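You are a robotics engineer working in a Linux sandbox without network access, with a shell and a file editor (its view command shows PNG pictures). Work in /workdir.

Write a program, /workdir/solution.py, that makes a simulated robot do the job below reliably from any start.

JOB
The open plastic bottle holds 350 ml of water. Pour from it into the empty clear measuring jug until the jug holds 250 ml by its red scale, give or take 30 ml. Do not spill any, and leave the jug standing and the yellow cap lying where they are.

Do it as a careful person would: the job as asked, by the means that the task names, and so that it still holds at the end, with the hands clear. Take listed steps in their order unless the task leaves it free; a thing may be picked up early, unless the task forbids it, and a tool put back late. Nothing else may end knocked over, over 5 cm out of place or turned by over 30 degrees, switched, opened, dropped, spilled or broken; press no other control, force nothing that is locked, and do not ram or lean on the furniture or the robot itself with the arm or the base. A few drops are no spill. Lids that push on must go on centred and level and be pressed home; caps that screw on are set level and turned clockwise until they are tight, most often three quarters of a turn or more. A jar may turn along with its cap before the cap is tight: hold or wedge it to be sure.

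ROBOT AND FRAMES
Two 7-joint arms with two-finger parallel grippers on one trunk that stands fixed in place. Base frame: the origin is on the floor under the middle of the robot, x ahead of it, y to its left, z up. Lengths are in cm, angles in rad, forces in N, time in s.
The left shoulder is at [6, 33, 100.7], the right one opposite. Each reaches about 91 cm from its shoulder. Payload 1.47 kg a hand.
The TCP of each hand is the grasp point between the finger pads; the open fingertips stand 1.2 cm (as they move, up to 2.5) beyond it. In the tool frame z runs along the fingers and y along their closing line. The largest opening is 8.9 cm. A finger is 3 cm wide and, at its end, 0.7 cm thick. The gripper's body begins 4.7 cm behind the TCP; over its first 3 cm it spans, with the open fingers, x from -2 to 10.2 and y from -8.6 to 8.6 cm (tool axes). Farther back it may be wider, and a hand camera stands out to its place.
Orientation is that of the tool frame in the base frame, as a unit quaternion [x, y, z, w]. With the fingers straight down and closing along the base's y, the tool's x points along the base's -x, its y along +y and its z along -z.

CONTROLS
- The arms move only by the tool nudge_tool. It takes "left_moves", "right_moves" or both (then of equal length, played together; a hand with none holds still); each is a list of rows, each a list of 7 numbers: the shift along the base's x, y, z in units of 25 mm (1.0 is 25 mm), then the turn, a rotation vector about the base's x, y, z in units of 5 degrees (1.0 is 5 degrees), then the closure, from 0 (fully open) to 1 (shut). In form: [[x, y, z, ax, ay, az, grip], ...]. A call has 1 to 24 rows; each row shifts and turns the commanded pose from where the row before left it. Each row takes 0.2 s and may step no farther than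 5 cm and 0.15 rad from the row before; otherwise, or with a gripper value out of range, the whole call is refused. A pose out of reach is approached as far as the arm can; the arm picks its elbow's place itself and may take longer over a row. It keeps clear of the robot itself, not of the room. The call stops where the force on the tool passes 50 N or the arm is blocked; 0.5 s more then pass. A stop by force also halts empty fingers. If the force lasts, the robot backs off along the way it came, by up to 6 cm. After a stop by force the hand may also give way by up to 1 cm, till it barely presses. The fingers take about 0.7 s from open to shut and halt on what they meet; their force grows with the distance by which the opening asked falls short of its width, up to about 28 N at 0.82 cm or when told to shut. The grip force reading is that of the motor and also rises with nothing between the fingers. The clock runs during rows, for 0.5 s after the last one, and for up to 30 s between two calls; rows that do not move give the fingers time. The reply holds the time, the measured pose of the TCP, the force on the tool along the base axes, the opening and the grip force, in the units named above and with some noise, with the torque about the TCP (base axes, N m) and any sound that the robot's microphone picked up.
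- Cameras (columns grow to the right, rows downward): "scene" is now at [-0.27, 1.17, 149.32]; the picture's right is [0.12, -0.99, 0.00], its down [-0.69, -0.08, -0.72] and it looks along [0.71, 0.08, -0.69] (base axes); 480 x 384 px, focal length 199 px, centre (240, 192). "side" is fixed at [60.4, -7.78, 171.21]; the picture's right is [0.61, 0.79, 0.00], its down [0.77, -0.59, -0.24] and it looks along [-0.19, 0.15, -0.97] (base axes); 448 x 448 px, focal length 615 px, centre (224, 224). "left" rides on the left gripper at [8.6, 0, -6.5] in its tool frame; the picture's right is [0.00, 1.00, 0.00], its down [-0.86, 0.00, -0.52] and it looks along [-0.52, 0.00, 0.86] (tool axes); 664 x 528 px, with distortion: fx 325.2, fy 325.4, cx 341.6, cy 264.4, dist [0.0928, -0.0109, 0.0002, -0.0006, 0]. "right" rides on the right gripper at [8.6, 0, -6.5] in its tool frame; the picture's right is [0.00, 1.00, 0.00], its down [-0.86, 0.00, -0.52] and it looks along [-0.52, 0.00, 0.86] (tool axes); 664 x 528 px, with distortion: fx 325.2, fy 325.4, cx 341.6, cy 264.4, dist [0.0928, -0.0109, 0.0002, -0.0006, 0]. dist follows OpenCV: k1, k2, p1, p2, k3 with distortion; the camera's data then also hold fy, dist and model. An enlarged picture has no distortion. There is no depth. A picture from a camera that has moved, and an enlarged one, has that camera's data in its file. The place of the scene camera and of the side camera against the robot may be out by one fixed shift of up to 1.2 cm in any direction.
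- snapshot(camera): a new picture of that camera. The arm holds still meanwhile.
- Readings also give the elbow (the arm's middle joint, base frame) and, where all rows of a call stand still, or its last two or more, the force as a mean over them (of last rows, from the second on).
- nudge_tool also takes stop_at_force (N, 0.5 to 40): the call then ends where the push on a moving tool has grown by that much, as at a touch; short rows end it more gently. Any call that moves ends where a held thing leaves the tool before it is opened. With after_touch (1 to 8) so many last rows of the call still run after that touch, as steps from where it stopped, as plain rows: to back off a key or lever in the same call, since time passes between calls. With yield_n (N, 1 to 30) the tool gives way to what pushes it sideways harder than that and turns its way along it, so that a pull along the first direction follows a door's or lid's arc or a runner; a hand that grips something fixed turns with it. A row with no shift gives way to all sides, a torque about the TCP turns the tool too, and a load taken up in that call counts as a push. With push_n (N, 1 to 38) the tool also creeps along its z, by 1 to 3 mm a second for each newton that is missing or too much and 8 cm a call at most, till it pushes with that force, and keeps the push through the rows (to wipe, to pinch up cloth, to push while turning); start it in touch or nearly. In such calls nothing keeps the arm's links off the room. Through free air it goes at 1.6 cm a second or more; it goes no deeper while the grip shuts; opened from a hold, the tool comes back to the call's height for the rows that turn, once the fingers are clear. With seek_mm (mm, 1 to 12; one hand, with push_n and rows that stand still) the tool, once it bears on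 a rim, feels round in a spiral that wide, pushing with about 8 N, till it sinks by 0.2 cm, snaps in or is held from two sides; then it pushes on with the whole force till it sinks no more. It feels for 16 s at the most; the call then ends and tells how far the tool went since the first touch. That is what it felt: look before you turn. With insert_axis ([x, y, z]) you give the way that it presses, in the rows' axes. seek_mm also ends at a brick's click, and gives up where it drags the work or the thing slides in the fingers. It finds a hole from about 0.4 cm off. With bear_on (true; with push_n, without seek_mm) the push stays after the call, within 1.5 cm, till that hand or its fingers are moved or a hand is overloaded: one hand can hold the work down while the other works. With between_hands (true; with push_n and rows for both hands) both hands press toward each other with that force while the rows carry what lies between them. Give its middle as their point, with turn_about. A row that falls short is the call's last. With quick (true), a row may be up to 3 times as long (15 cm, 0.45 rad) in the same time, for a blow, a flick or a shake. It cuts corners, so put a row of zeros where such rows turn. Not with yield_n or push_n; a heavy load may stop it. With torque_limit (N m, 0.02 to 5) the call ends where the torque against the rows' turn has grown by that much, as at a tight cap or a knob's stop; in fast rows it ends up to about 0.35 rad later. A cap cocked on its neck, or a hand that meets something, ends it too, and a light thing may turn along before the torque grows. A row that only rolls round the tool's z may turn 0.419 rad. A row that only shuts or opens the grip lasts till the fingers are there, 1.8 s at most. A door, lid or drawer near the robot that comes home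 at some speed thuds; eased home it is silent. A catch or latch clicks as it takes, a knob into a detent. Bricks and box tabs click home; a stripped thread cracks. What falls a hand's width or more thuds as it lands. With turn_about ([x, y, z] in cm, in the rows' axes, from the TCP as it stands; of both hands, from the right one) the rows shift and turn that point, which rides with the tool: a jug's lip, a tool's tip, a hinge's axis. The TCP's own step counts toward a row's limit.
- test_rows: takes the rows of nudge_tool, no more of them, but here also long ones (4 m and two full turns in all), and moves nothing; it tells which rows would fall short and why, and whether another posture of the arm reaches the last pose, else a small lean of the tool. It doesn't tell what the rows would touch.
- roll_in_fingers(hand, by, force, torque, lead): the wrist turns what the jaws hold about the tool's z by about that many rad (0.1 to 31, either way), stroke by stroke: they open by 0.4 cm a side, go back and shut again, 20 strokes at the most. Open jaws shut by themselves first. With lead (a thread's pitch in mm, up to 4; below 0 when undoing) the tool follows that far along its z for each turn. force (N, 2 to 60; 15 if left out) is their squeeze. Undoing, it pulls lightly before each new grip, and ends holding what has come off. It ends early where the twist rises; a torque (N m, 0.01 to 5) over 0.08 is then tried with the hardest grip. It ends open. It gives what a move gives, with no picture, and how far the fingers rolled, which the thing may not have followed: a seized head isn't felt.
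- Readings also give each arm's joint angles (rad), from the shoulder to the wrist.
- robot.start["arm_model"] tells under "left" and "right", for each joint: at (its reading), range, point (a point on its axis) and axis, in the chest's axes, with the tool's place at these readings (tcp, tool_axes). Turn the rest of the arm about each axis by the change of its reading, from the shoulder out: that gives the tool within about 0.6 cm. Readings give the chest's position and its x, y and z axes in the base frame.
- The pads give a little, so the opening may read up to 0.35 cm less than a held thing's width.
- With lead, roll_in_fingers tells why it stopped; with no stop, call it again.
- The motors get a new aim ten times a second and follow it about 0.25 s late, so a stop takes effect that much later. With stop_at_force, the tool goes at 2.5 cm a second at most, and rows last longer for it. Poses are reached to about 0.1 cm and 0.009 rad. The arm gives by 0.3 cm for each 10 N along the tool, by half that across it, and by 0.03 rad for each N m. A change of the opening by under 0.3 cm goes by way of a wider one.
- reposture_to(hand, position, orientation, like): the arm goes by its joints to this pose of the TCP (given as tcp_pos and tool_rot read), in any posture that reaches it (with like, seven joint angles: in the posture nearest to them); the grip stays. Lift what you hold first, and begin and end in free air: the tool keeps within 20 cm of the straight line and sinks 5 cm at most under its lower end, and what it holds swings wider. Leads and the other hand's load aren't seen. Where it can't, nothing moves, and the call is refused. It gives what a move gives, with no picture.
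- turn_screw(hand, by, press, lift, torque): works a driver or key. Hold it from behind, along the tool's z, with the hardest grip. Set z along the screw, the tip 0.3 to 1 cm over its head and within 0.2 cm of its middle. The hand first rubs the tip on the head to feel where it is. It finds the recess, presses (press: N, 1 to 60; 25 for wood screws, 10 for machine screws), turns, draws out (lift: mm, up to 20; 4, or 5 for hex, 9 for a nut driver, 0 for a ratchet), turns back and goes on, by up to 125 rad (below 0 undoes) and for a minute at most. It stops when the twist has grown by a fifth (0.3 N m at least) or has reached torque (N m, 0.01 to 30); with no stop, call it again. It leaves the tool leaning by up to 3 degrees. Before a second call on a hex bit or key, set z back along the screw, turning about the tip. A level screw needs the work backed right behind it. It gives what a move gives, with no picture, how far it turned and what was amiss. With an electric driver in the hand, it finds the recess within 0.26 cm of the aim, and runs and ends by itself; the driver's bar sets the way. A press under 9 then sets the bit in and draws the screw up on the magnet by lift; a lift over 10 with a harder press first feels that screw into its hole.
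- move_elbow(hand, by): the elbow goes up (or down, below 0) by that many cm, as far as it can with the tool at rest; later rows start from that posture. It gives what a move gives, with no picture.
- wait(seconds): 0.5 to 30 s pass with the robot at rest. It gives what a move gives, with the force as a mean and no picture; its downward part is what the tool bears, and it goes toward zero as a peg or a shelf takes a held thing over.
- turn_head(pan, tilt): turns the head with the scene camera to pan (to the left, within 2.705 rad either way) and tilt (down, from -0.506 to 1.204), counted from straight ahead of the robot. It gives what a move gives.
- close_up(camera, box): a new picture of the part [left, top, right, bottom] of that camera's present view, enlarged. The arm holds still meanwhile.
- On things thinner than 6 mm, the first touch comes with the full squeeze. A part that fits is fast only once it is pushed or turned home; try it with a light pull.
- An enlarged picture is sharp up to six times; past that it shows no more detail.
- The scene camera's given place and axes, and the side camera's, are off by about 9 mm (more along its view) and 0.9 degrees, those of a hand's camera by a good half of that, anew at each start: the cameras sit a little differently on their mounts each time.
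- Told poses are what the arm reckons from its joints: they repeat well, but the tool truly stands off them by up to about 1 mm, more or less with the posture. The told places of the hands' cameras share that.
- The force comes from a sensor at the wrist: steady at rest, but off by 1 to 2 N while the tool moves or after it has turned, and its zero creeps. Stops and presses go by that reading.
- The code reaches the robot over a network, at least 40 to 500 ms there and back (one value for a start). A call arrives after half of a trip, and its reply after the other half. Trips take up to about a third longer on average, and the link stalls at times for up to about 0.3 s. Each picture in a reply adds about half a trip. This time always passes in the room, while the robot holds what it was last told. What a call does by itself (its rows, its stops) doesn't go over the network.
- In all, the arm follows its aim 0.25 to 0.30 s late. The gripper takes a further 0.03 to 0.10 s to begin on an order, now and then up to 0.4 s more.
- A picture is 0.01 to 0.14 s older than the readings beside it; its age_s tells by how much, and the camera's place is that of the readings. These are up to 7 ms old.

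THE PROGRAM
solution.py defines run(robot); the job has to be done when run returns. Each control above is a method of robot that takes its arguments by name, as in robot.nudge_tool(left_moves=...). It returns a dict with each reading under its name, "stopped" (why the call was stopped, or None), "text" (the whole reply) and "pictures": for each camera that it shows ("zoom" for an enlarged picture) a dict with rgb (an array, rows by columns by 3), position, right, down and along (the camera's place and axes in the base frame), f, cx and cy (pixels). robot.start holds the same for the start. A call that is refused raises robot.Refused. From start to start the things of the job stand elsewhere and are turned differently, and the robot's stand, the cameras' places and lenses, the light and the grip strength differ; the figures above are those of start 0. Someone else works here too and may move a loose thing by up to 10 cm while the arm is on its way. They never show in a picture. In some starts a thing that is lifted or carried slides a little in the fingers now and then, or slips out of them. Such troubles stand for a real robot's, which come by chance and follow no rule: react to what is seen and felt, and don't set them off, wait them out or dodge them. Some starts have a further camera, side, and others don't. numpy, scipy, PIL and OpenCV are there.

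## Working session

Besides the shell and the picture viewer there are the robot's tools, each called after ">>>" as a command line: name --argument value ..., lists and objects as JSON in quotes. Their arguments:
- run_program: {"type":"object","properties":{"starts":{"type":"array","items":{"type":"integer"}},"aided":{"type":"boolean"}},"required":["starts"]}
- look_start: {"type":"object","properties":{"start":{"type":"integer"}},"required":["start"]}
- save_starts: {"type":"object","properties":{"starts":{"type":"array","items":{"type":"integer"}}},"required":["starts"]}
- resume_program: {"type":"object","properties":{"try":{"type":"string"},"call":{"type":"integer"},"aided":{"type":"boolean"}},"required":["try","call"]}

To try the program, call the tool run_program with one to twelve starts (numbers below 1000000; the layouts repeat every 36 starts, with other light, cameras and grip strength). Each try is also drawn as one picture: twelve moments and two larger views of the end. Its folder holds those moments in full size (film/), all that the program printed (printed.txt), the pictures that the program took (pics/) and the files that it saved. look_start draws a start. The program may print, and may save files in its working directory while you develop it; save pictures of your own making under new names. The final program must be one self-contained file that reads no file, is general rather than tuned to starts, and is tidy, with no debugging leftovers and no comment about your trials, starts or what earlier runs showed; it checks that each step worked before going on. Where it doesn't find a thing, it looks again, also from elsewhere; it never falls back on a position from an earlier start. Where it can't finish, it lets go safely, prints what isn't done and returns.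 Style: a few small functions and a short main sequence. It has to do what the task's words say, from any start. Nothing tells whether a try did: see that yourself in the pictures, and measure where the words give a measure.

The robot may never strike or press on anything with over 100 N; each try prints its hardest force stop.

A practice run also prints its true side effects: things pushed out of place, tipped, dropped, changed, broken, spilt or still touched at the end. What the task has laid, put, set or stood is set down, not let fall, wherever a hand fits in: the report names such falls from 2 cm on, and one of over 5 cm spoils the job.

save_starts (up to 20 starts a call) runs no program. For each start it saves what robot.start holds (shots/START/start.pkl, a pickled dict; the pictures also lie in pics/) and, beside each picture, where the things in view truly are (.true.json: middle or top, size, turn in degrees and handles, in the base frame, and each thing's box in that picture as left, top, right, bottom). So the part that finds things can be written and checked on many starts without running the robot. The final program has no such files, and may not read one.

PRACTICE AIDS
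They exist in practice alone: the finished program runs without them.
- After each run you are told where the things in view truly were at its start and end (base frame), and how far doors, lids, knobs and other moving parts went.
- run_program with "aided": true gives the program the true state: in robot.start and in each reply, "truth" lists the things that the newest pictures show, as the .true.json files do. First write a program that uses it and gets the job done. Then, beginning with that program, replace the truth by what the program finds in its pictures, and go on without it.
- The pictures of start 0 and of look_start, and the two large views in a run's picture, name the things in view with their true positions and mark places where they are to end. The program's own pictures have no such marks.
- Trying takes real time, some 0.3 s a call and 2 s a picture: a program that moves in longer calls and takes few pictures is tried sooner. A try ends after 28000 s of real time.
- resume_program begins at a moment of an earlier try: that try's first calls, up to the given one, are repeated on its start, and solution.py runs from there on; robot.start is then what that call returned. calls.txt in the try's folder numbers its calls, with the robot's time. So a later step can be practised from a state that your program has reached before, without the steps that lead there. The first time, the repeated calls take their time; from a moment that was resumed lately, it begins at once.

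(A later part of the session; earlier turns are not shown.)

>>> run_program --starts '[0,4,6,10,5,9,13,8]' --aided true

```text
start 0: the program crashed; ended at 4 s after 3 calls; force stops 0; side effects: none; picture: runs/010_start0/film.png
truly, at the start (base frame, cm): water bottle middle [55.4, -10.0, 85.6], turned -2.0 degrees; measuring jug middle [62.2, 7.6, 82.2], turned 38.0 degrees
truly, at the end (base frame, cm): water bottle middle [55.4, -10.0, 85.6], turned -2.0 degrees; measuring jug middle [62.2, 7.6, 82.2], turned 38.0 degrees
Traceback (most recent call last):
  File "solution.py", line 310, in run
    c,a,yaw,q=plan_job(arms,B,J);a.take_posture(q)
                                 ~~~~~~~~~~~~~~^^^
  File "solution.py", line 168, in take_posture
    self.confirm(pose, self.call("reposture_to", hand=self.name, position=pose[0].tolist(), like=joints.tolist(),
                       ~~~~~~~~~^^^^^^^^^^^^^^^^^^^^^^^^^^^^^^^^^^^^^^^^^^^^^^^^^^^^^^^^^^^^^^^^^^^^^^^^^^^^^^^^^
  File "solution.py", line 149, in call
    self.readings = getattr(self.robot, control)(**arguments)
                    ~~~~~~~~~~~~~~~~~~~~~~~~~~~~^^^^^^^^^^^^^
Refused: it found no way there; nothing moved

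start 4: the program ran to its end; ended at 133 s after 96 calls; force stops 0; side effects: none; picture: runs/010_start4/film.png
truly, at the start (base frame, cm): water bottle middle [54.6, -6.4, 85.6], turned 68.0 degrees; measuring jug middle [72.9, 9.8, 82.2], turned -18.0 degrees
truly, at the end (base frame, cm): water bottle middle [64.8, -9.1, 85.8], turned 75.0 degrees; measuring jug middle [72.9, 9.8, 82.2], turned -18.0 degrees; lid middle [60.6, -18.2, 75.6], turned -135.0 degrees
7.5 1 6.09 19.4 [-0.0 -0.0  0.0] [-0.0 -0.0  0.0] [ 0.0 -0.0  0.0] 6.09
11 1 6.09 20.2 [-0.1  0.0 -1.9] 6.04
9.5 0.34 6.15 7.1 [ 0.0  0.0  0.1] [-0.0  0.0 -0.3] [ 0.0 -0.1 -0.3] 6.09
9.5 1 5.97 19.7 [-0.4  0.1 -1.6] 6.09
7.5 0.34 6.09 3.9 [-1.2  0.1 -0.5] [-1.2  0.0 -0.5] [-1.3 -0.0 -0.5] 6.09
11 0.33 6.12 2.3 [-0.3  0.0 -1.5] 6.12
7.5 1 5.92 20.0 [ 0.0  0.1  0.1] [-0.3  0.1 -0.5] [-0.3 -0.0 -0.5] 5.92
11 1 5.92 19.8 [ 0.8 -0.0 -2.1] 6.09
9.5 0.34 6.09 4.3 [-0.8  0.1 -0.7] [-0.9 -0.0 -0.7] [-0.9 -0.0 -0.7] 6.09
9.5 1 5.92 20.1 [ 0.0 -0.0  0.0] [ 0.0 -0.0  0.0] [ 0.0 -0.0  0.0] 5.92
7.5 0.34 6.09 3.9 [-1.1  0.0 -0.5] [-0.2 -0.1 -2.0] 6.21
11 0.33 6.21 5.6 [-0.4 -0.0 -0.9] [-0.4 -0.0 -1.0] [-0.4  0.0 -0.9] 6.09

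start 6: the program ran to its end; ended at 153 s after 100 calls; force stops 0; side effects: none; picture: runs/010_start6/film.png
truly, at the start (base frame, cm): water bottle middle [73.7, -19.5, 85.6], turned -113.0 degrees; measuring jug middle [87.0, -8.2, 82.2], turned -41.0 degrees
truly, at the end (base frame, cm): water bottle middle [75.0, -22.3, 85.6], turned -110.0 degrees; measuring jug middle [87.0, -8.2, 82.2], turned -41.0 degrees; lid middle [54.5, -23.3, 75.6], turned -135.0 degrees
7.5 1 5.96 27.8 [ 0.0  0.1  0.1] [-0.1  0.1  0.1] [-0.0  0.0  0.1] 5.96
11 1 5.96 27.0 [ 0.0  0.0 -0.1] [ 0.0  0.0 -0.1] [-0.0  0.0 -0.1] 5.96
9.5 0.34 6.11 8.7 [ 0.0 -0.0 -0.1] [ 0.0  0.0 -0.0] [-0.1  0.0 -0.1] 6.11
9.5 1 5.96 27.0 [-0.1 -0.0  0.0] [-0.1  0.0  0.1] [-0.0 -0.0  0.1] 5.96
7.5 0.34 6.09 10.1 [ 0.0 -0.0  0.1] [ 0.8 -0.0 -2.1] 6.09
11 0.33 6.11 7.4 [ 0.1  0.1 -0.1] [ 0.1  0.0 -0.1] [ 0.1  0.1 -0.1] 6.09
7.5 1 5.88 27.5 [ 0.0 -0.0 -0.0] [-0.0  0.0  0.1] [ 0.1  0.0  0.0] 5.88
11 1 5.88 27.5 [ 0.3 -0.1 -1.6] 5.88
9.5 0.34 6.05 7.5 [ 0.0  0.0 -0.0] [-0.1 -0.0 -0.0] [-0.0 -0.0 -0.0] 6.05
9.5 1 5.88 27.2 [ 0.1  0.0 -1.7] 5.88
7.5 0.34 6.05 7.2 [-0.0 -0.0  0.1] [ 0.0 -0.1  0.1] [-0.0 -0.1  0.0] 6.05
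11 0.33 6.09 6.7 [-0.0  0.1 -0.1] [-0.0  0.0 -0.1] [-0.0  0.0 -0.2] 6.09

start 10: the program ran to its end; ended at 156 s after 97 calls; force stops 0; side effects: none; picture: runs/010_start10/film.png
truly, at the start (base frame, cm): water bottle middle [64.5, 6.8, 85.6], turned 102.0 degrees; measuring jug middle [80.0, -18.7, 82.2], turned 37.0 degrees
truly, at the end (base frame, cm): water bottle middle [68.1, 13.8, 85.7], turned 94.0 degrees; measuring jug middle [80.0, -18.7, 82.2], turned 37.0 degrees; lid middle [63.3, -28.6, 75.6], turned -135.0 degrees
7.5 1 6.01 27.2 [ 0.1  0.0 -0.0] [ 0.1  0.0 -0.0] [ 0.0 -0.0 -0.0] 6.01
11 1 6.01 28.1 [ 0.0 -0.0 -0.0] [-0.0  0.0  0.0] [ 0.0 -0.0 -0.1] 5.96
9.5 0.34 6.12 5.4 [ 0.0  0.0 -0.0] [-0.0  0.0 -0.1] [-0.1  0.0 -0.5] 6.08
9.5 1 5.88 28.0 [-0.1  0.1  0.0] [-0.0 -0.0 -0.0] [-0.0  0.1 -0.0] 5.88
7.5 0.34 6.08 6.4 [ 0.0  0.0 -0.0] [ 0.0  0.0  0.0] [-0.1  0.1 -0.0] 6.08
11 0.33 6.12 3.9 [-0.3 -0.0 -0.6] [ 0.1 -0.2 -2.0] 6.29
7.5 1 5.96 26.8 [ 0.0  0.0 -0.0] [-0.1 -0.0 -0.0] [ 0.0 -0.1 -0.0] 5.92
11 1 5.92 27.4 [ 0.0 -0.1 -0.0] [ 0.1 -0.1 -2.2] 6.01
9.5 0.34 6.08 5.7 [-0.0  0.0 -2.1] 6.08
9.5 1 5.88 27.9 [ 0.4  0.0 -1.9] 5.92
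7.5 0.34 6.08 5.4 [-0.1  0.0 -1.8] 6.08
11 0.33 6.12 3.9 [-0.2 -0.0 -0.4] [-0.3  0.0 -0.8] [-0.3  0.0 -0.7] 6.08

start 5: the program ran to its end; ended at 152 s after 105 calls; force stops 0; side effects: none; picture: runs/010_start5/film.png
truly, at the start (base frame, cm): water bottle middle [46.5, -16.3, 85.6], turned 25.0 degrees; measuring jug middle [77.9, 8.3, 82.2], turned 158.0 degrees
truly, at the end (base frame, cm): water bottle middle [46.8, -17.6, 85.6], turned 24.0 degrees; measuring jug middle [77.9, 8.3, 82.2], turned 158.0 degrees; lid middle [56.2, -13.8, 75.6], turned -135.0 degrees
7.5 1 5.88 27.5 [ 0.0 -0.1  0.0] [ 0.0 -0.0  0.1] [ 0.0 -0.0  0.0] 5.88
11 1 5.88 28.5 [ 0.0 -0.0 -0.0] [ 0.0  0.1 -0.0] [ 0.0  0.0 -0.1] 5.88
9.5 0.34 6.05 7.1 [ 0.0 -0.1 -0.0] [-0.0 -0.0 -0.1] [-0.0 -0.1 -0.1] 6.05
9.5 1 5.88 27.8 [ 0.0 -0.0 -0.0] [ 0.0 -0.0 -0.1] [ 0.1 -0.0 -0.1] 5.88
7.5 0.34 6.05 7.5 [-0.0 -0.1  0.0] [-0.0 -0.0  0.1] [-0.0  0.0  0.1] 6.05
11 0.33 6.08 6.9 [-0.0  0.0 -0.0] [-0.1  0.0 -0.0] [ 0.0  0.0 -0.0] 6.08
7.5 1 5.88 27.8 [ 0.0 -0.0 -0.0] [ 0.0  0.0  0.0] [ 0.1 -0.0 -0.0] 5.88
11 1 5.88 27.1 [ 0.1 -0.0  0.1] [ 0.0 -0.0 -0.0] [ 0.1  0.0  0.1] 5.88
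9.5 0.34 6.05 7.4 [-0.0 -0.0  0.0] [-0.1 -0.0  0.0] [-0.0  0.0  0.0] 6.05
9.5 1 5.88 27.5 [-0.0  0.0 -0.1] [-0.0 -0.0 -0.1] [-0.0  0.0 -0.0] 5.88
7.5 0.34 6.05 7.4 [-0.1 -0.0  0.1] [-0.1 -0.1  0.1] [-0.0 -0.1  0.0] 6.05
11 0.33 6.08 5.7 [ 0.0 -0.0 -0.1] [-0.1 -0.0 -0.1] [ 0.0 -0.0 -0.1] 6.08

start 9: the program ran to its end; ended at 162 s after 105 calls; force stops 0; side effects: none; picture: runs/010_start9/film.png
truly, at the start (base frame, cm): water bottle middle [63.6, -20.8, 85.6], turned -152.0 degrees; measuring jug middle [71.2, 27.5, 82.2], turned 42.0 degrees; lid middle [52.3, -16.9, 75.6], turned -135.0 degrees
truly, at the end (base frame, cm): water bottle middle [65.7, -21.1, 85.6], turned -151.0 degrees; measuring jug middle [71.2, 27.5, 82.2], turned 42.0 degrees; lid middle [52.3, -16.9, 75.6], turned -135.0 degrees
7.5 1 5.92 22.8 [-0.0  0.0 -0.1] [ 0.0  0.1 -0.1] [ 0.0  0.1  0.0] 5.92
11 1 5.92 22.8 [ 0.0 -0.0  0.0] [ 0.0 -0.0  0.1] [-0.1 -0.0  0.1] 5.92
9.5 0.34 6.05 7.2 [-0.1  0.0  0.0] [-0.1 -0.0  0.0] [ 0.0  0.0  0.1] 6.05
9.5 1 5.92 23.1 [-0.0 -0.0 -0.1] [-0.1 -0.0 -0.1] [-0.0 -0.0 -0.1] 5.92
7.5 0.34 6.05 7.5 [ 0.1 -0.0  0.1] [ 0.1 -0.0  0.0] [ 0.0 -0.1 -0.0] 6.05
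11 0.33 6.09 5.9 [-0.1  0.0 -0.2] [-0.2 -0.1 -0.2] [-0.2 -0.0 -0.3] 6.09
7.5 1 5.92 22.9 [ 0.0  0.0 -0.1] [ 0.1  0.1 -0.1] [-0.0 -0.0 -0.1] 5.92
11 1 5.92 23.4 [ 0.0  0.0 -0.1] [-0.0  0.0 -0.0] [ 0.1  0.0 -0.1] 5.92
9.5 0.34 6.05 7.2 [-0.1 -0.1  0.1] [-0.0  0.0  0.0] [-0.0  0.0  0.1] 6.05
9.5 1 5.92 22.6 [ 0.0 -0.1  0.1] [-0.0 -0.1  0.0] [-0.0 -0.1  0.1] 5.92
7.5 0.34 6.05 7.1 [ 0.0 -0.0  0.1] [ 0.0  0.0  0.1] [ 0.0  0.0  0.0] 6.05
11 0.33 6.09 5.4 [ 0.0  0.0  0.1] [-0.0  0.0  0.0] [-0.0  0.1  0.0] 6.09

start 13: the program ran to its end; ended at 129 s after 95 calls; force stops 0; side effects: none; picture: runs/010_start13/film.png
truly, at the start (base frame, cm): water bottle middle [50.3, -16.8, 85.6], turned 5.0 degrees; measuring jug middle [75.6, 22.1, 82.2], turned -26.0 degrees
truly, at the end (base frame, cm): water bottle middle [57.4, -24.5, 85.7], turned -4.0 degrees; measuring jug middle [75.6, 22.1, 82.2], turned -26.0 degrees; lid middle [62.0, -23.9, 75.6], turned -129.0 degrees
7.5 1 6.05 20.6 [-0.0  0.0  0.0] [ 0.0  0.0 -0.1] [ 0.0  0.0 -0.2] 6.01
11 1 6.01 21.2 [ 0.0  0.0 -0.0] [-0.0 -0.1 -0.0] [ 0.0 -0.1 -0.1] 6.01
9.5 0.34 6.11 5.2 [-0.0  0.0 -0.0] [ 0.0 -0.0 -0.0] [-0.0  0.0 -0.1] 6.11
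9.5 1 5.96 21.2 [ 0.0  0.0 -0.1] [-0.1  0.0 -0.5] [-0.1  0.0 -0.6] 5.92
7.5 0.34 6.09 3.6 [-0.9 -0.0 -0.6] [-0.9 -0.1 -0.6] [-0.9  0.0 -0.7] 6.09
11 0.33 6.11 2.9 [-0.2  0.1 -1.6] 6.11
7.5 1 5.92 20.7 [ 0.2 -0.0 -1.6] 5.92
11 1 5.92 20.6 [ 0.6  0.1 -2.2] 5.96
9.5 0.34 6.09 3.5 [-0.4  0.0 -1.9] 6.11
9.5 1 5.92 20.9 [ 0.0 -0.0  0.0] [-0.0 -0.1 -0.1] [ 0.0 -0.1 -0.1] 5.92
7.5 0.34 6.09 3.6 [-1.0 -0.0 -0.5] [-0.9 -0.0 -0.5] [-1.0  0.0 -0.9] 6.09
11 0.33 6.11 2.9 [-0.3  0.0 -1.9] 6.09

start 8: the program ran to its end; ended at 136 s after 97 calls; force stops 0; side effects: none; picture: runs/010_start8/film.png
truly, at the start (base frame, cm): water bottle middle [55.9, 0.9, 85.6], turned 77.0 degrees; measuring jug middle [73.4, 21.1, 82.2], turned 129.0 degrees
truly, at the end (base frame, cm): water bottle middle [59.4, 6.6, 85.7], turned 78.0 degrees; measuring jug middle [73.4, 21.1, 82.2], turned 129.0 degrees; lid middle [78.2, -6.6, 75.6], turned -135.0 degrees
7.5 1 5.88 26.2 [-0.0 -0.0 -2.2] 5.88
11 1 5.88 26.6 [ 0.0 -0.0 -0.1] [ 0.0 -0.0 -0.0] [-0.0 -0.0 -0.1] 5.88
9.5 0.34 6.05 7.2 [ 0.0  0.0  0.0] [-0.2 -0.0 -0.3] [-0.1 -0.0 -0.3] 6.05
9.5 1 5.88 27.0 [-0.0  0.0  0.1] [-0.0  0.0  0.0] [-0.0  0.1  0.0] 5.88
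7.5 0.34 6.05 7.6 [ 0.2  0.0 -2.2] 6.05
11 0.33 6.09 3.5 [-0.3  0.0 -0.5] [-0.3  0.0 -0.5] [-0.3  0.1 -0.5] 6.09
7.5 1 5.88 26.7 [ 0.4 -0.1 -2.0] 5.92
11 1 5.88 27.3 [ 0.4 -0.0 -2.1] 5.92
9.5 0.34 6.05 6.7 [ 0.0  0.1 -0.1] [-0.0  0.1 -0.0] [-0.0  0.1 -0.0] 6.05
9.5 1 5.88 26.0 [ 0.0  0.0  0.1] [ 0.0 -0.0  0.1] [ 0.0 -0.0  0.1] 5.88
7.5 0.34 6.09 5.6 [-0.0 -0.0 -0.1] [-0.0  0.0 -0.1] [ 0.0  0.0 -0.1] 6.09
11 0.33 6.09 3.6 [-0.2 -0.1 -0.4] [-0.3  0.0 -0.4] [-0.2  0.0 -0.4] 6.09
```

```bash
cd /workdir/dev; ls -la . ../runs | head -100; cat mk.sh; cat p1_head.py
```

```text
.:
total 148
drwxr-xr-x 2 agent agent 4096 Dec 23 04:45 .
drwxr-xr-x 7 agent agent 4096 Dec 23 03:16 ..
-rw-r--r-- 1 agent agent  765 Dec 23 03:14 common.py
-rw-r--r-- 1 agent agent 4028 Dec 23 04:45 dev_tail.py
-rw-r--r-- 1 agent agent 3568 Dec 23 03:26 exp2.py
-rw-r--r-- 1 agent agent  979 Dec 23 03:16 fit0.py
-rw-r--r-- 1 agent agent  472 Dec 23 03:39 fit1.py
-rw-r--r-- 1 agent agent 1342 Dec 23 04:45 grip_tail.py
-rw-r--r-- 1 agent agent 3167 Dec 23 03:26 lib0.py
-rw-r--r-- 1 agent agent 1725 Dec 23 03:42 m.py
-rwxr-xr-x 1 agent agent  366 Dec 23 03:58 mk.sh
-rw-r--r-- 1 agent agent  841 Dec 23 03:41 null.py
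-rw-r--r-- 1 agent agent 4931 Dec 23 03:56 old_p2.py
-rw-r--r-- 1 agent agent 7910 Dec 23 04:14 p1_head.py
-rw-r--r-- 1 agent agent 9655 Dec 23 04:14 p2_see.py
-rw-r--r-- 1 agent agent 5968 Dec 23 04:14 p3_plan.py
-rw-r--r-- 1 agent agent 7628 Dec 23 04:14 p4_steps.py
-rw-r--r-- 1 agent agent  798 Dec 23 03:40 room.py
-rw-r--r-- 1 agent agent  405 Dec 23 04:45 show.py
-rw-r--r-- 1 agent agent 1975 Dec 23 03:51 survey_tail.py
-rw-r--r-- 1 agent agent 1276 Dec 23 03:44 t2.py
-rw-r--r-- 1 agent agent 1140 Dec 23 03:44 tplan.py
-rw-r--r-- 1 agent agent  843 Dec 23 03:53 tsee.py
-rw-r--r-- 1 agent agent  757 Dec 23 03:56 v1.py
-rw-r--r-- 1 agent agent  280 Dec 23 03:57 v2.py
-rw-r--r-- 1 agent agent  778 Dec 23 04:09 v3.py
-rw-r--r-- 1 agent agent  569 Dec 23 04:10 v4.py
-rw-r--r-- 1 agent agent 1140 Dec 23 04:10 v5.py
-rw-r--r-- 1 agent agent  822 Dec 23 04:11 v6.py
-rw-r--r-- 1 agent agent  263 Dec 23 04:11 v7.py
-rw-r--r-- 1 agent agent  854 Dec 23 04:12 v8.py

../runs:
total 212
drwxr-xr-x 53 agent agent 4096 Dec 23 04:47 .
drwxr-xr-x  7 agent agent 4096 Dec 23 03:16 ..
drwxr-xr-x  4 agent agent 4096 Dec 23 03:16 003_start0
drwxr-xr-x  4 agent agent 4096 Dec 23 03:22 004_start4
drwxr-xr-x  4 agent agent 4096 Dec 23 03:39 005_start4
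drwxr-xr-x  4 agent agent 4096 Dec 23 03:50 006_start0
drwxr-xr-x  4 agent agent 4096 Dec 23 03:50 006_start1
drwxr-xr-x  4 agent agent 4096 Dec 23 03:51 006_start10
drwxr-xr-x  4 agent agent 4096 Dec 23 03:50 006_start11
drwxr-xr-x  4 agent agent 4096 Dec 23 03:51 006_start2
drwxr-xr-x  4 agent agent 4096 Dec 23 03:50 006_start20
drwxr-xr-x  4 agent agent 4096 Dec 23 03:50 006_start29
drwxr-xr-x  4 agent agent 4096 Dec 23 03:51 006_start3
drwxr-xr-x  4 agent agent 4096 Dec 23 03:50 006_start30
drwxr-xr-x  4 agent agent 4096 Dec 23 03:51 006_start5
drwxr-xr-x  4 agent agent 4096 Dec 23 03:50 006_start7
drwxr-xr-x  4 agent agent 4096 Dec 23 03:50 006_start9
drwxr-xr-x  4 agent agent 4096 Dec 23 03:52 007_start40
drwxr-xr-x  4 agent agent 4096 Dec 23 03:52 007_start42
drwxr-xr-x  4 agent agent 4096 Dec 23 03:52 007_start44
drwxr-xr-x  4 agent agent 4096 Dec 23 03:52 007_start48
drwxr-xr-x  4 agent agent 4096 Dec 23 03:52 007_start49
drwxr-xr-x  4 agent agent 4096 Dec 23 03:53 007_start50
drwxr-xr-x  4 agent agent 4096 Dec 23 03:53 007_start51
drwxr-xr-x  4 agent agent 4096 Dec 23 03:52 007_start52
drwxr-xr-x  4 agent agent 4096 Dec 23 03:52 007_start53
drwxr-xr-x  4 agent agent 4096 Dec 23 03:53 007_start55
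drwxr-xr-x  4 agent agent 4096 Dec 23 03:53 007_start57
drwxr-xr-x  4 agent agent 4096 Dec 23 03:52 007_start67
drwxr-xr-x  4 agent agent 4096 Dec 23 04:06 008_start0
drwxr-xr-x  4 agent agent 4096 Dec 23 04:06 008_start1
drwxr-xr-x  4 agent agent 4096 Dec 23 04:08 008_start2
drwxr-xr-x  4 agent agent 4096 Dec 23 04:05 008_start3
drwxr-xr-x  4 agent agent 4096 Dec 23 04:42 009_start0
drwxr-xr-x  4 agent agent 4096 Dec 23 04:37 009_start10
drwxr-xr-x  4 agent agent 4096 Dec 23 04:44 009_start11
drwxr-xr-x  4 agent agent 4096 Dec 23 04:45 009_start12
drwxr-xr-x  4 agent agent 4096 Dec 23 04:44 009_start13
drwxr-xr-x  4 agent agent 4096 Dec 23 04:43 009_start2
drwxr-xr-x  4 agent agent 4096 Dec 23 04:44 009_start4
drwxr-xr-x  4 agent agent 4096 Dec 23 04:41 009_start5
drwxr-xr-x  4 agent agent 4096 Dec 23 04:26 009_start6
drwxr-xr-x  4 agent agent 4096 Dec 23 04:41 009_start7
drwxr-xr-x  4 agent agent 4096 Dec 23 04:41 009_start8
drwxr-xr-x  4 agent agent 4096 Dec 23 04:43 009_start9
drwxr-xr-x  4 agent agent 4096 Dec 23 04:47 010_start0
drwxr-xr-x  4 agent agent 4096 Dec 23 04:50 010_start10
drwxr-xr-x  4 agent agent 4096 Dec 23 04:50 010_start13
drwxr-xr-x  4 agent agent 4096 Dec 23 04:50 010_start4
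drwxr-xr-x  4 agent agent 4096 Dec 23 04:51 010_start5
drwxr-xr-x  4 agent agent 4096 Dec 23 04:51 010_start6
drwxr-xr-x  4 agent agent 4096 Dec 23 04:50 010_start8
drwxr-xr-x  4 agent agent 4096 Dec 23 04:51 010_start9
#!/bin/bash
# mk.sh final | log | extra
cd /workdir/dev; cat p1_head.py p2_see.py p3_plan.py p4_steps.py > ../solution.py
if [ "$1" != final ]; then cat dev_tail.py >> ../solution.py; [ "$1" = extra ] && echo "EXTRA = True" >> ../solution.py || echo "EXTRA = False" >> ../solution.py; fi
python -c "exec(open('/workdir/solution.py').read())" && wc -l ../solution.py
"""Pour 250 ml from the open bottle into the measuring jug, then stand the bottle back.

One hand holds the bottle from the side and rolls it over the jug in small steps, while the
head camera (or the idle hand's) follows the jug, the bottle's neck and the water level.
Lengths are in cm and angles in rad. A pose is a pair (TCP position, tool axes as columns).
"""
from collections import namedtuple
from functools import partial

import cv2
import numpy as np
from scipy.ndimage import map_coordinates, maximum_filter
from scipy.spatial.transform import Rotation

TARGET_ML = 250
TABLE_Z = 75.0
UP = np.array([0.0, 0.0, 1.0])

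BOTTLE_RADIUS, BOTTLE_HEIGHT = 3.2, 21.3
RING_HEIGHT = 19.9                   # the yellow ring on the bottle's neck
JUG_REACH, JUG_HEIGHT = 10.2, 14.5   # the reach takes in the handle, wherever it points
JUG_FLARE = 0.069                    # growth of the jug's radius with height
SCALE_ML, SCALE_HEIGHTS = (0, 125, 250, 375, 500), (0.3, 1.96, 3.57, 5.12, 6.61)   # the red marks

GRIP_HEIGHT = 9.5                    # on the bottle, well below its shoulder
GRIP_PITCH = np.radians(12)          # keeps the wrist off the table and the camera off the neck
GRIP_SHORT = 0.4                     # the TCP stays this short of the bottle's axis
LIFT = 4.5                           # clears the cap, even if the bottle slides
SLIDE_LIMIT = 1.5                    # beyond this the bottle is gripped anew
POUR_Z = TABLE_Z + 19.0              # TCP height at which the lower finger clears the handle
DRY_TILT, BRINK_TILT, MAX_TILT = np.radians([62, 78, 99])


class Trouble(Exception):
    """A step did not work."""


# ---------------------------------------------------------------- geometry

def turn(vector):
    return cv2.Rodrigues(np.asarray(vector, float))[0]


def unit(vector):
    return vector / np.linalg.norm(vector)


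def heading(angle):
    return np.array([np.cos(angle), np.sin(angle), 0.0])


def bearing(vector):
    return np.arctan2(vector[1], vector[0])


def apart(a, b):
    return np.linalg.norm((a - b)[..., :2], axis=-1)


def difference(a, b):
    """Shift and rotation vector that lead from pose a to pose b."""
    return b[0] - a[0], cv2.Rodrigues(b[1] @ a[1].T)[0].ravel()


def subdivide(poses, stride, swing):
    """The path through the poses, in steps of at most that length and angle."""
    path = [poses[0]]
    for a, b in zip(poses, poses[1:]):
        shift, spin = difference(a, b)
        count = int(max(np.linalg.norm(shift) / stride, np.linalg.norm(spin) / swing)) + 1
        path += [(a[0] + shift * k / count, turn(spin * k / count) @ a[1]) for k in range(1, count + 1)]
    return path


def side_on(yaw, pitch=GRIP_PITCH):
    """Tool axes with the fingers towards yaw and pitched down, the camera on top."""
    z = np.cos(pitch) * heading(yaw) - np.sin(pitch) * UP
    y = heading(yaw - np.pi / 2)
    return np.column_stack([np.cross(y, z), y, z])


# ---------------------------------------------------------------- the arms

class Arm:
    """One arm: its kinematic model, its latest readings and its checked moves."""

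    REST = np.array([0.19, -0.83, 0.12, 2.09, -0.04, 1.45, -2.85])   # camera on the table, head's view free

    def __init__(self, robot, name):
        self.robot, self.name, self.readings = robot, name, robot.start
        self.closure, self.slide, self.mount_error = 0.0, 0.0, None
        self.side = 1 if name == "left" else -1
        model = {key: np.array(value) for key, value in robot.start["arm_model"][name].items()}
        origin, axes = np.array(robot.start["chest position"]), np.array(robot.start["chest axes"])
        self.links = list(zip(origin + model["point"] @ axes, model["axis"] @ axes, model["at"]))
        self.tool = origin + model["tcp"] @ axes, (model["tool_axes"] @ axes).T
        self.limits = (model["range"] + [0.08, -0.08]).T
        self.shoulder = self.links[0][0]

    def read(self, what):
        return np.array(self.readings[f"{self.name}_{what}"])

    def pose(self):
        return self.read("tcp_pos"), Rotation.from_quat(self.read("tool_rot")).as_matrix()

    def holds_bottle(self):
        return self.closure > 0 and abs(self.read("grip_width") - 2 * BOTTLE_RADIUS) < 1.0

    def bottle_frame(self):
        """Middle of the held bottle's base, and its axes."""
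        tcp, axes = self.pose()
        axes = axes @ side_on(0.0).T
        return tcp + axes @ [GRIP_SHORT, 0, -GRIP_HEIGHT - self.slide], axes

    def chain(self, joints):
        """Tool pose, joint positions and joint axes at these joint angles."""
        axes, shift, points, hinges = np.eye(3), np.zeros(3), [], []
        for (point, hinge, zero), angle in zip(self.links, joints):
            points.append(axes @ point + shift)
            hinges.append(axes @ hinge)
            axes = axes @ turn(hinge * (angle - zero))
            shift = points[-1] - axes @ point
        return (axes @ self.tool[0] + shift, axes @ self.tool[1]), np.array(points), np.array(hinges)

    def solve(self, pose, joints):
        """Joint angles that reach the pose with the least motion, as the arm does; else None."""
        for _ in range(40):
            now, points, hinges = self.chain(joints)
            shift, spin = difference(now, pose)
            error = np.concatenate([shift, 30 * spin])
            if np.linalg.norm(error) < 0.1:
                return joints if np.all((self.limits[0] < joints) & (joints < self.limits[1])) else None
            jacobian = np.vstack([np.cross(hinges, now[0] - points).T, 30 * hinges.T])
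            step = jacobian.T @ np.linalg.solve(jacobian @ jacobian.T + np.eye(6), error)
            joints = joints + step / max(1.0, abs(step).max() / 0.3)
        return None

    def rehearse(self, poses, joints):
        """The postures along a path through the poses; None if the arm can't follow it."""
        postures = []
        for pose in subdivide(poses, 3.0, 0.15):
            joints = self.solve(pose, joints)
            if joints is None:
                return None
            postures.append(joints)
        return postures

    def call(self, control, **arguments):
        self.readings = getattr(self.robot, control)(**arguments)
        return self.readings["stopped"]

    def nudge(self, poses, stride, swing, **limits):
        """Move through the poses; returns why the robot stopped early, or None."""
        path = subdivide([self.pose(), *poses], stride, swing)
        rows = [np.r_[shift / 2.5, np.degrees(spin) / 5, self.closure].tolist()
                for shift, spin in map(difference, path, path[1:])]
        for first in range(0, len(rows), 24):
            stopped = self.call("nudge_tool", **{f"{self.name}_moves": rows[first:first + 24]}, **limits)
            if stopped:
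                return stopped
        return None

    def move(self, *poses, stride=2.0, swing=0.06, **limits):
        self.confirm(poses[-1], self.nudge(poses, stride, swing, **limits))

    def take_posture(self, joints):
        pose = self.chain(joints)[0]
        self.confirm(pose, self.call("reposture_to", hand=self.name, position=pose[0].tolist(), like=joints.tolist(),
                                     orientation=Rotation.from_matrix(pose[1]).as_quat().tolist()))

    def confirm(self, pose, stopped):
        shift, spin = difference(self.pose(), pose)
        if stopped or np.linalg.norm(shift) > 0.8 or np.linalg.norm(spin) > 0.05:
            raise Trouble(f"the {self.name} hand did not get there: {stopped or 'it fell short'}")

    def grip(self, closure):
        self.closure, self.slide = closure, 0.0
        self.call("nudge_tool", **{f"{self.name}_moves": [[0, 0, 0, 0, 0, 0, closure]] * 2})

    def weigh(self, seconds=1.0):
        """Downward load on the hand in grams, from an arbitrary zero."""
        self.call("wait", seconds=seconds)
        return -self.read("mean force")[2] * 102
```

```bash
cd /workdir/dev; cat p2_see.py
```

```text
# ---------------------------------------------------------------- seeing

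CAMERA_AXES = ("right", "down", "along")


def project(picture, points):
    """Pixel (column, row) of points of the base frame."""
    local = (points - picture["position"]) @ np.column_stack([picture[key] for key in CAMERA_AXES])
    flat = local[..., :2] / np.maximum(local[..., 2:], 1.0)
    if "dist" in picture:
        square = np.minimum((flat ** 2).sum(-1, keepdims=True), 3.0)
        flat = flat * (1 + square * (picture["dist"][0] + square * picture["dist"][1]))
    return flat * [picture["f"], picture.get("fy", picture["f"])] + [picture["cx"], picture["cy"]]


def in_frame(picture, origin, axes):
    """The picture, with its camera's place and axes told in another frame."""
    return {**picture, "position": (picture["position"] - origin) @ axes,
            **{key: picture[key] @ axes for key in CAMERA_AXES}}


def pixels_per_cm(picture, points):
    return picture["f"] / np.maximum((points - picture["position"]) @ picture["along"], 1.0)


def sample(image, pixels):
    return map_coordinates(image, [pixels[..., 1], pixels[..., 0]], order=1, cval=np.nan)


def darkness(picture):
    return -np.log(picture["rgb"].mean(2) + 8)


def yellowness(picture):
    red, green, blue = np.moveaxis(picture["rgb"].astype(float), 2, 0)
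    return np.maximum(green - blue - 0.5 * abs(red - green), 0) / (green + 40)


def on_circle(feet, angles, radius, height):
    """Points at these angles on a circle above each foot."""
    return feet[:, None] + np.stack(np.broadcast_arrays(radius * np.cos(angles), radius * np.sin(angles), height), -1)


def cone_outline(lower, upper, feet, eye):
    """Outline of an open truncated cone, given by the radius and height of both its ends."""
    (r0, h0), (r1, h1) = lower, upper
    sight = eye - feet
    near = bearing(sight.T)[:, None]
    flank = np.arccos(np.clip((r0 + max(r1 - r0, 0) * sight[:, 2] / (h1 - h0)) / apart(eye, feet), 0, 0.9))[:, None]
    arc, line = np.linspace(-1, 1, 13), np.linspace(0, 1, 9 if h1 - h0 > r0 else 4)
    rise = r0 + line * (r1 - r0), h0 + line * (h1 - h0)
    return [on_circle(feet, near + flank * arc, r0, h0),
            on_circle(feet, near + flank, *rise),
            on_circle(feet, near + np.pi + (np.pi - flank) * arc, r1, h1),
            on_circle(feet, near - flank * arc, r1 - 0.1, h1),
            on_circle(feet, near - flank, *rise)[:, ::-1]]


def finger_outline(tcps, _eye):
    """Outline of the open fingers' ends, in the tool frame."""
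    corners = np.array([[1.4, 5.2, -0.3], [1.4, 5.2, 1.25], [1.3, 4.44, 1.2], [-1.4, 4.44, 1.2], [-1.4, 4.44, -1.3]])
    edge = np.vstack([np.linspace(a, b, 4, endpoint=False) for a, b in zip(corners, corners[1:])])
    return [tcps[:, None] + edge, tcps[:, None] + edge[::-1] * [1, -1, 1]]


# A thing is known by its outline: the curves, for each trial place, that have its inside on their left.
# The inside stands out in one measure of colour, by a contrast between faint and strong. Height is that
# of its middle above its foot, grain the size of its finest features, enough the likeness that counts.
Shape = namedtuple("Shape", "outline height grain measure faint strong enough")
JUG = Shape(partial(cone_outline, (5.0, 0.1), (6.0, JUG_HEIGHT)), JUG_HEIGHT / 2, 0.4, darkness, 0.05, 0.5, 0.42)
RING = Shape(partial(cone_outline, (1.58, RING_HEIGHT - 0.25), (1.54, RING_HEIGHT + 0.25)),
             RING_HEIGHT, 0.2, yellowness, 0.15, 5.0, 0.3)
FINGERS = Shape(finger_outline, 0.0, 0.2, darkness, 0.7, 9.0, 0.6)


def contrast(picture, image, curves, reach):
    """By how much the image is higher left of each piece of the curves than right of it, reach cm away."""
    pixels = project(picture, curves)
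    middle, along = (pixels[:, 1:] + pixels[:, :-1]) / 2, np.diff(pixels, axis=1)
    left = along[..., ::-1] * [1, -1] / (np.linalg.norm(along, axis=-1, keepdims=True) + 1e-9)
    left *= np.maximum(reach * pixels_per_cm(picture, curves[:, :1]), 1.5)[..., None]
    return np.nan_to_num(sample(image, middle + left) - sample(image, middle - left))


def likeness(picture, shape, feet, reach):
    """How well (-1 to 1) the picture shows the shape standing at each foot, to within reach cm."""
    blur = max(0.5 * reach * np.median(pixels_per_cm(picture, feet + shape.height * UP)), 0.9)
    image = cv2.GaussianBlur(shape.measure(picture), (0, 0), blur)
    steps = np.hstack([contrast(picture, image, curves, reach) for curves in shape.outline(feet, picture["position"])])
    return np.mean(steps / np.hypot(steps, shape.faint) / (1 + (steps / shape.strong) ** 2), axis=1)


def lattice(*ticks):
    return np.stack(np.meshgrid(*ticks, indexing="ij"), -1)


def fit(picture, shape, foot, span, within="table"):
    """The shape's foot, sought up to span cm away: on the table, across the view or in space. None if unseen."""
    ways = np.array([picture["right"], picture["down"], 2 * unit(foot + shape.height * UP - picture["position"])])
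    ways = {"table": np.eye(3)[:2], "view": ways[:2], "space": ways}[within]
    for step in (shape.grain, 0.09, 0.03):
        ticks = np.arange(-round(span / step), round(span / step) + 1) * step
        feet = foot + lattice(*[ticks] * len(ways)).reshape(-1, len(ways)) @ ways
        scores = likeness(picture, shape, feet, max(step, 0.08))
        foot, span = feet[scores.argmax()], 1.5 * step
    fit.score=scores.max();fit.foot=foot
    return foot if scores.max() > shape.enough else None


def search(pictures, shape):
    """The place on the table where the pictures, though slightly out of register, best agree on the shape."""
    step = 2.5 * shape.grain
    feet = lattice(np.arange(22, 108, step), np.arange(-50, 45, step), [TABLE_Z])[:, :, 0]
    total = 0
    for picture in pictures:
        scores = likeness(picture, shape, feet.reshape(-1, 3), 0.7 * step).reshape(feet.shape[:2])
        total = total + maximum_filter(scores, int(4 / step) + 1) + 0.2 * scores
    return feet.reshape(-1, 3)[total.argmax()]


def read_level(picture, jug):
    """The ml on the jug's scale, from how high the water's edge runs above the edge of the jug's base."""
    image, front = cv2.GaussianBlur(darkness(picture), (0, 0), 0.9), bearing(picture["position"] - jug)
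    heights = np.arange(-1.0, 6.0, 0.03)
    offsets = lattice(np.linspace(-0.3, 0.3, 5), heights).reshape(-1, 2) @ [heading(front + np.pi / 2), UP]

    def edge(radius, side, above=0.0):
        """Strength of an arc on the jug's wall, for each sideways shift and height."""
        angles, radii = front + side + np.linspace(-0.9, 0.9, 31), radius + JUG_FLARE * offsets[:, 2:]
        steps = contrast(picture, image, on_circle(jug + offsets, angles, radii, above), 0.1)
        return np.mean(steps / np.hypot(steps, 0.15), axis=1).reshape(-1, len(heights))

    base = (edge(5.0, 0) + edge(4.8, 0, above=SCALE_HEIGHTS[0])) * (heights < 1.0)
    water = (edge(4.78, 0) + maximum_filter(edge(4.78, np.pi), (1, 41))) * (heights > 1.3)   # it may rock a little
    shift = (base.max(1) + water.max(1)).argmax()
    height = heights[water[shift].argmax()] - heights[base[shift].argmax()]
    read_level.info=shift,heights[base[shift].argmax()],base.max(),water.max(),height
    return np.interp(height, SCALE_HEIGHTS, SCALE_ML) if water.max() > 0.6 else 0.0


class Camera:
    """A camera at rest: one whole picture tells where to enlarge, and things at known places set its aim right."""

    def __init__(self, robot, name):
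        self.robot, self.name, self.aim = robot, name, np.eye(3)
        self.view = robot.snapshot(camera=name)["pictures"][name]

    def aimed(self, picture):
        return {**picture, **{key: self.aim @ picture[key] for key in CAMERA_AXES}}

    def register(self, seen, known):
        eye = self.view["position"]
        self.aim = turn(np.cross(unit(seen - eye), unit(known - eye))) @ self.aim

    def zoom(self, middle, radius):
        centre, half = project(self.aimed(self.view), middle), radius * pixels_per_cm(self.view, middle)
        box = np.clip([centre - half, centre + half], 0, self.view["rgb"].shape[1::-1]).astype(int)
        if min(box[1] - box[0]) < 20:
            return self.robot.snapshot(camera=self.name)["pictures"][self.name]
        return self.robot.close_up(camera=self.name, box=box.ravel().tolist())["pictures"]["zoom"]

    def find(self, shape, foot, span):
        """Where the shape stands, up to span cm from foot; None if it isn't seen."""
        return fit(self.aimed(self.zoom(foot + shape.height * UP, span + 9)), shape, foot, span)


def hand_picture(arm, picture=None):
    """A picture from the hand, the camera's place set right by where it has shown the open fingers."""
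    picture, (tcp, axes) = picture or Camera(arm.robot, arm.name).view, arm.pose()
    if arm.mount_error is None and not arm.closure:
        arm.mount_error = fit(in_frame(picture, tcp, axes), FINGERS, np.zeros(3), 1.2, "space")
    return picture if arm.mount_error is None else {**picture, "position": picture["position"] - axes @ arm.mount_error}


def measure_slide(arm):
    """Note how far the bottle has sunk in the fingers: its ring then comes down into the hand's view."""
    picture, drops = in_frame(hand_picture(arm), *arm.bottle_frame()), np.arange(0, 6, 0.05) - arm.slide
    arcs = on_circle(-drops[:, None] * UP, np.pi + np.linspace(-0.9, 0.9, 21), 1.58, RING_HEIGHT - 0.3)
    edges = np.median(contrast(picture, cv2.GaussianBlur(yellowness(picture), (0, 0), 2), arcs, 0.1), axis=1)
    measure_slide.info=arm.slide+drops[edges.argmax()],edges.max()
    if edges.max() > 0.2:
        arm.slide += drops[edges.argmax()]
```

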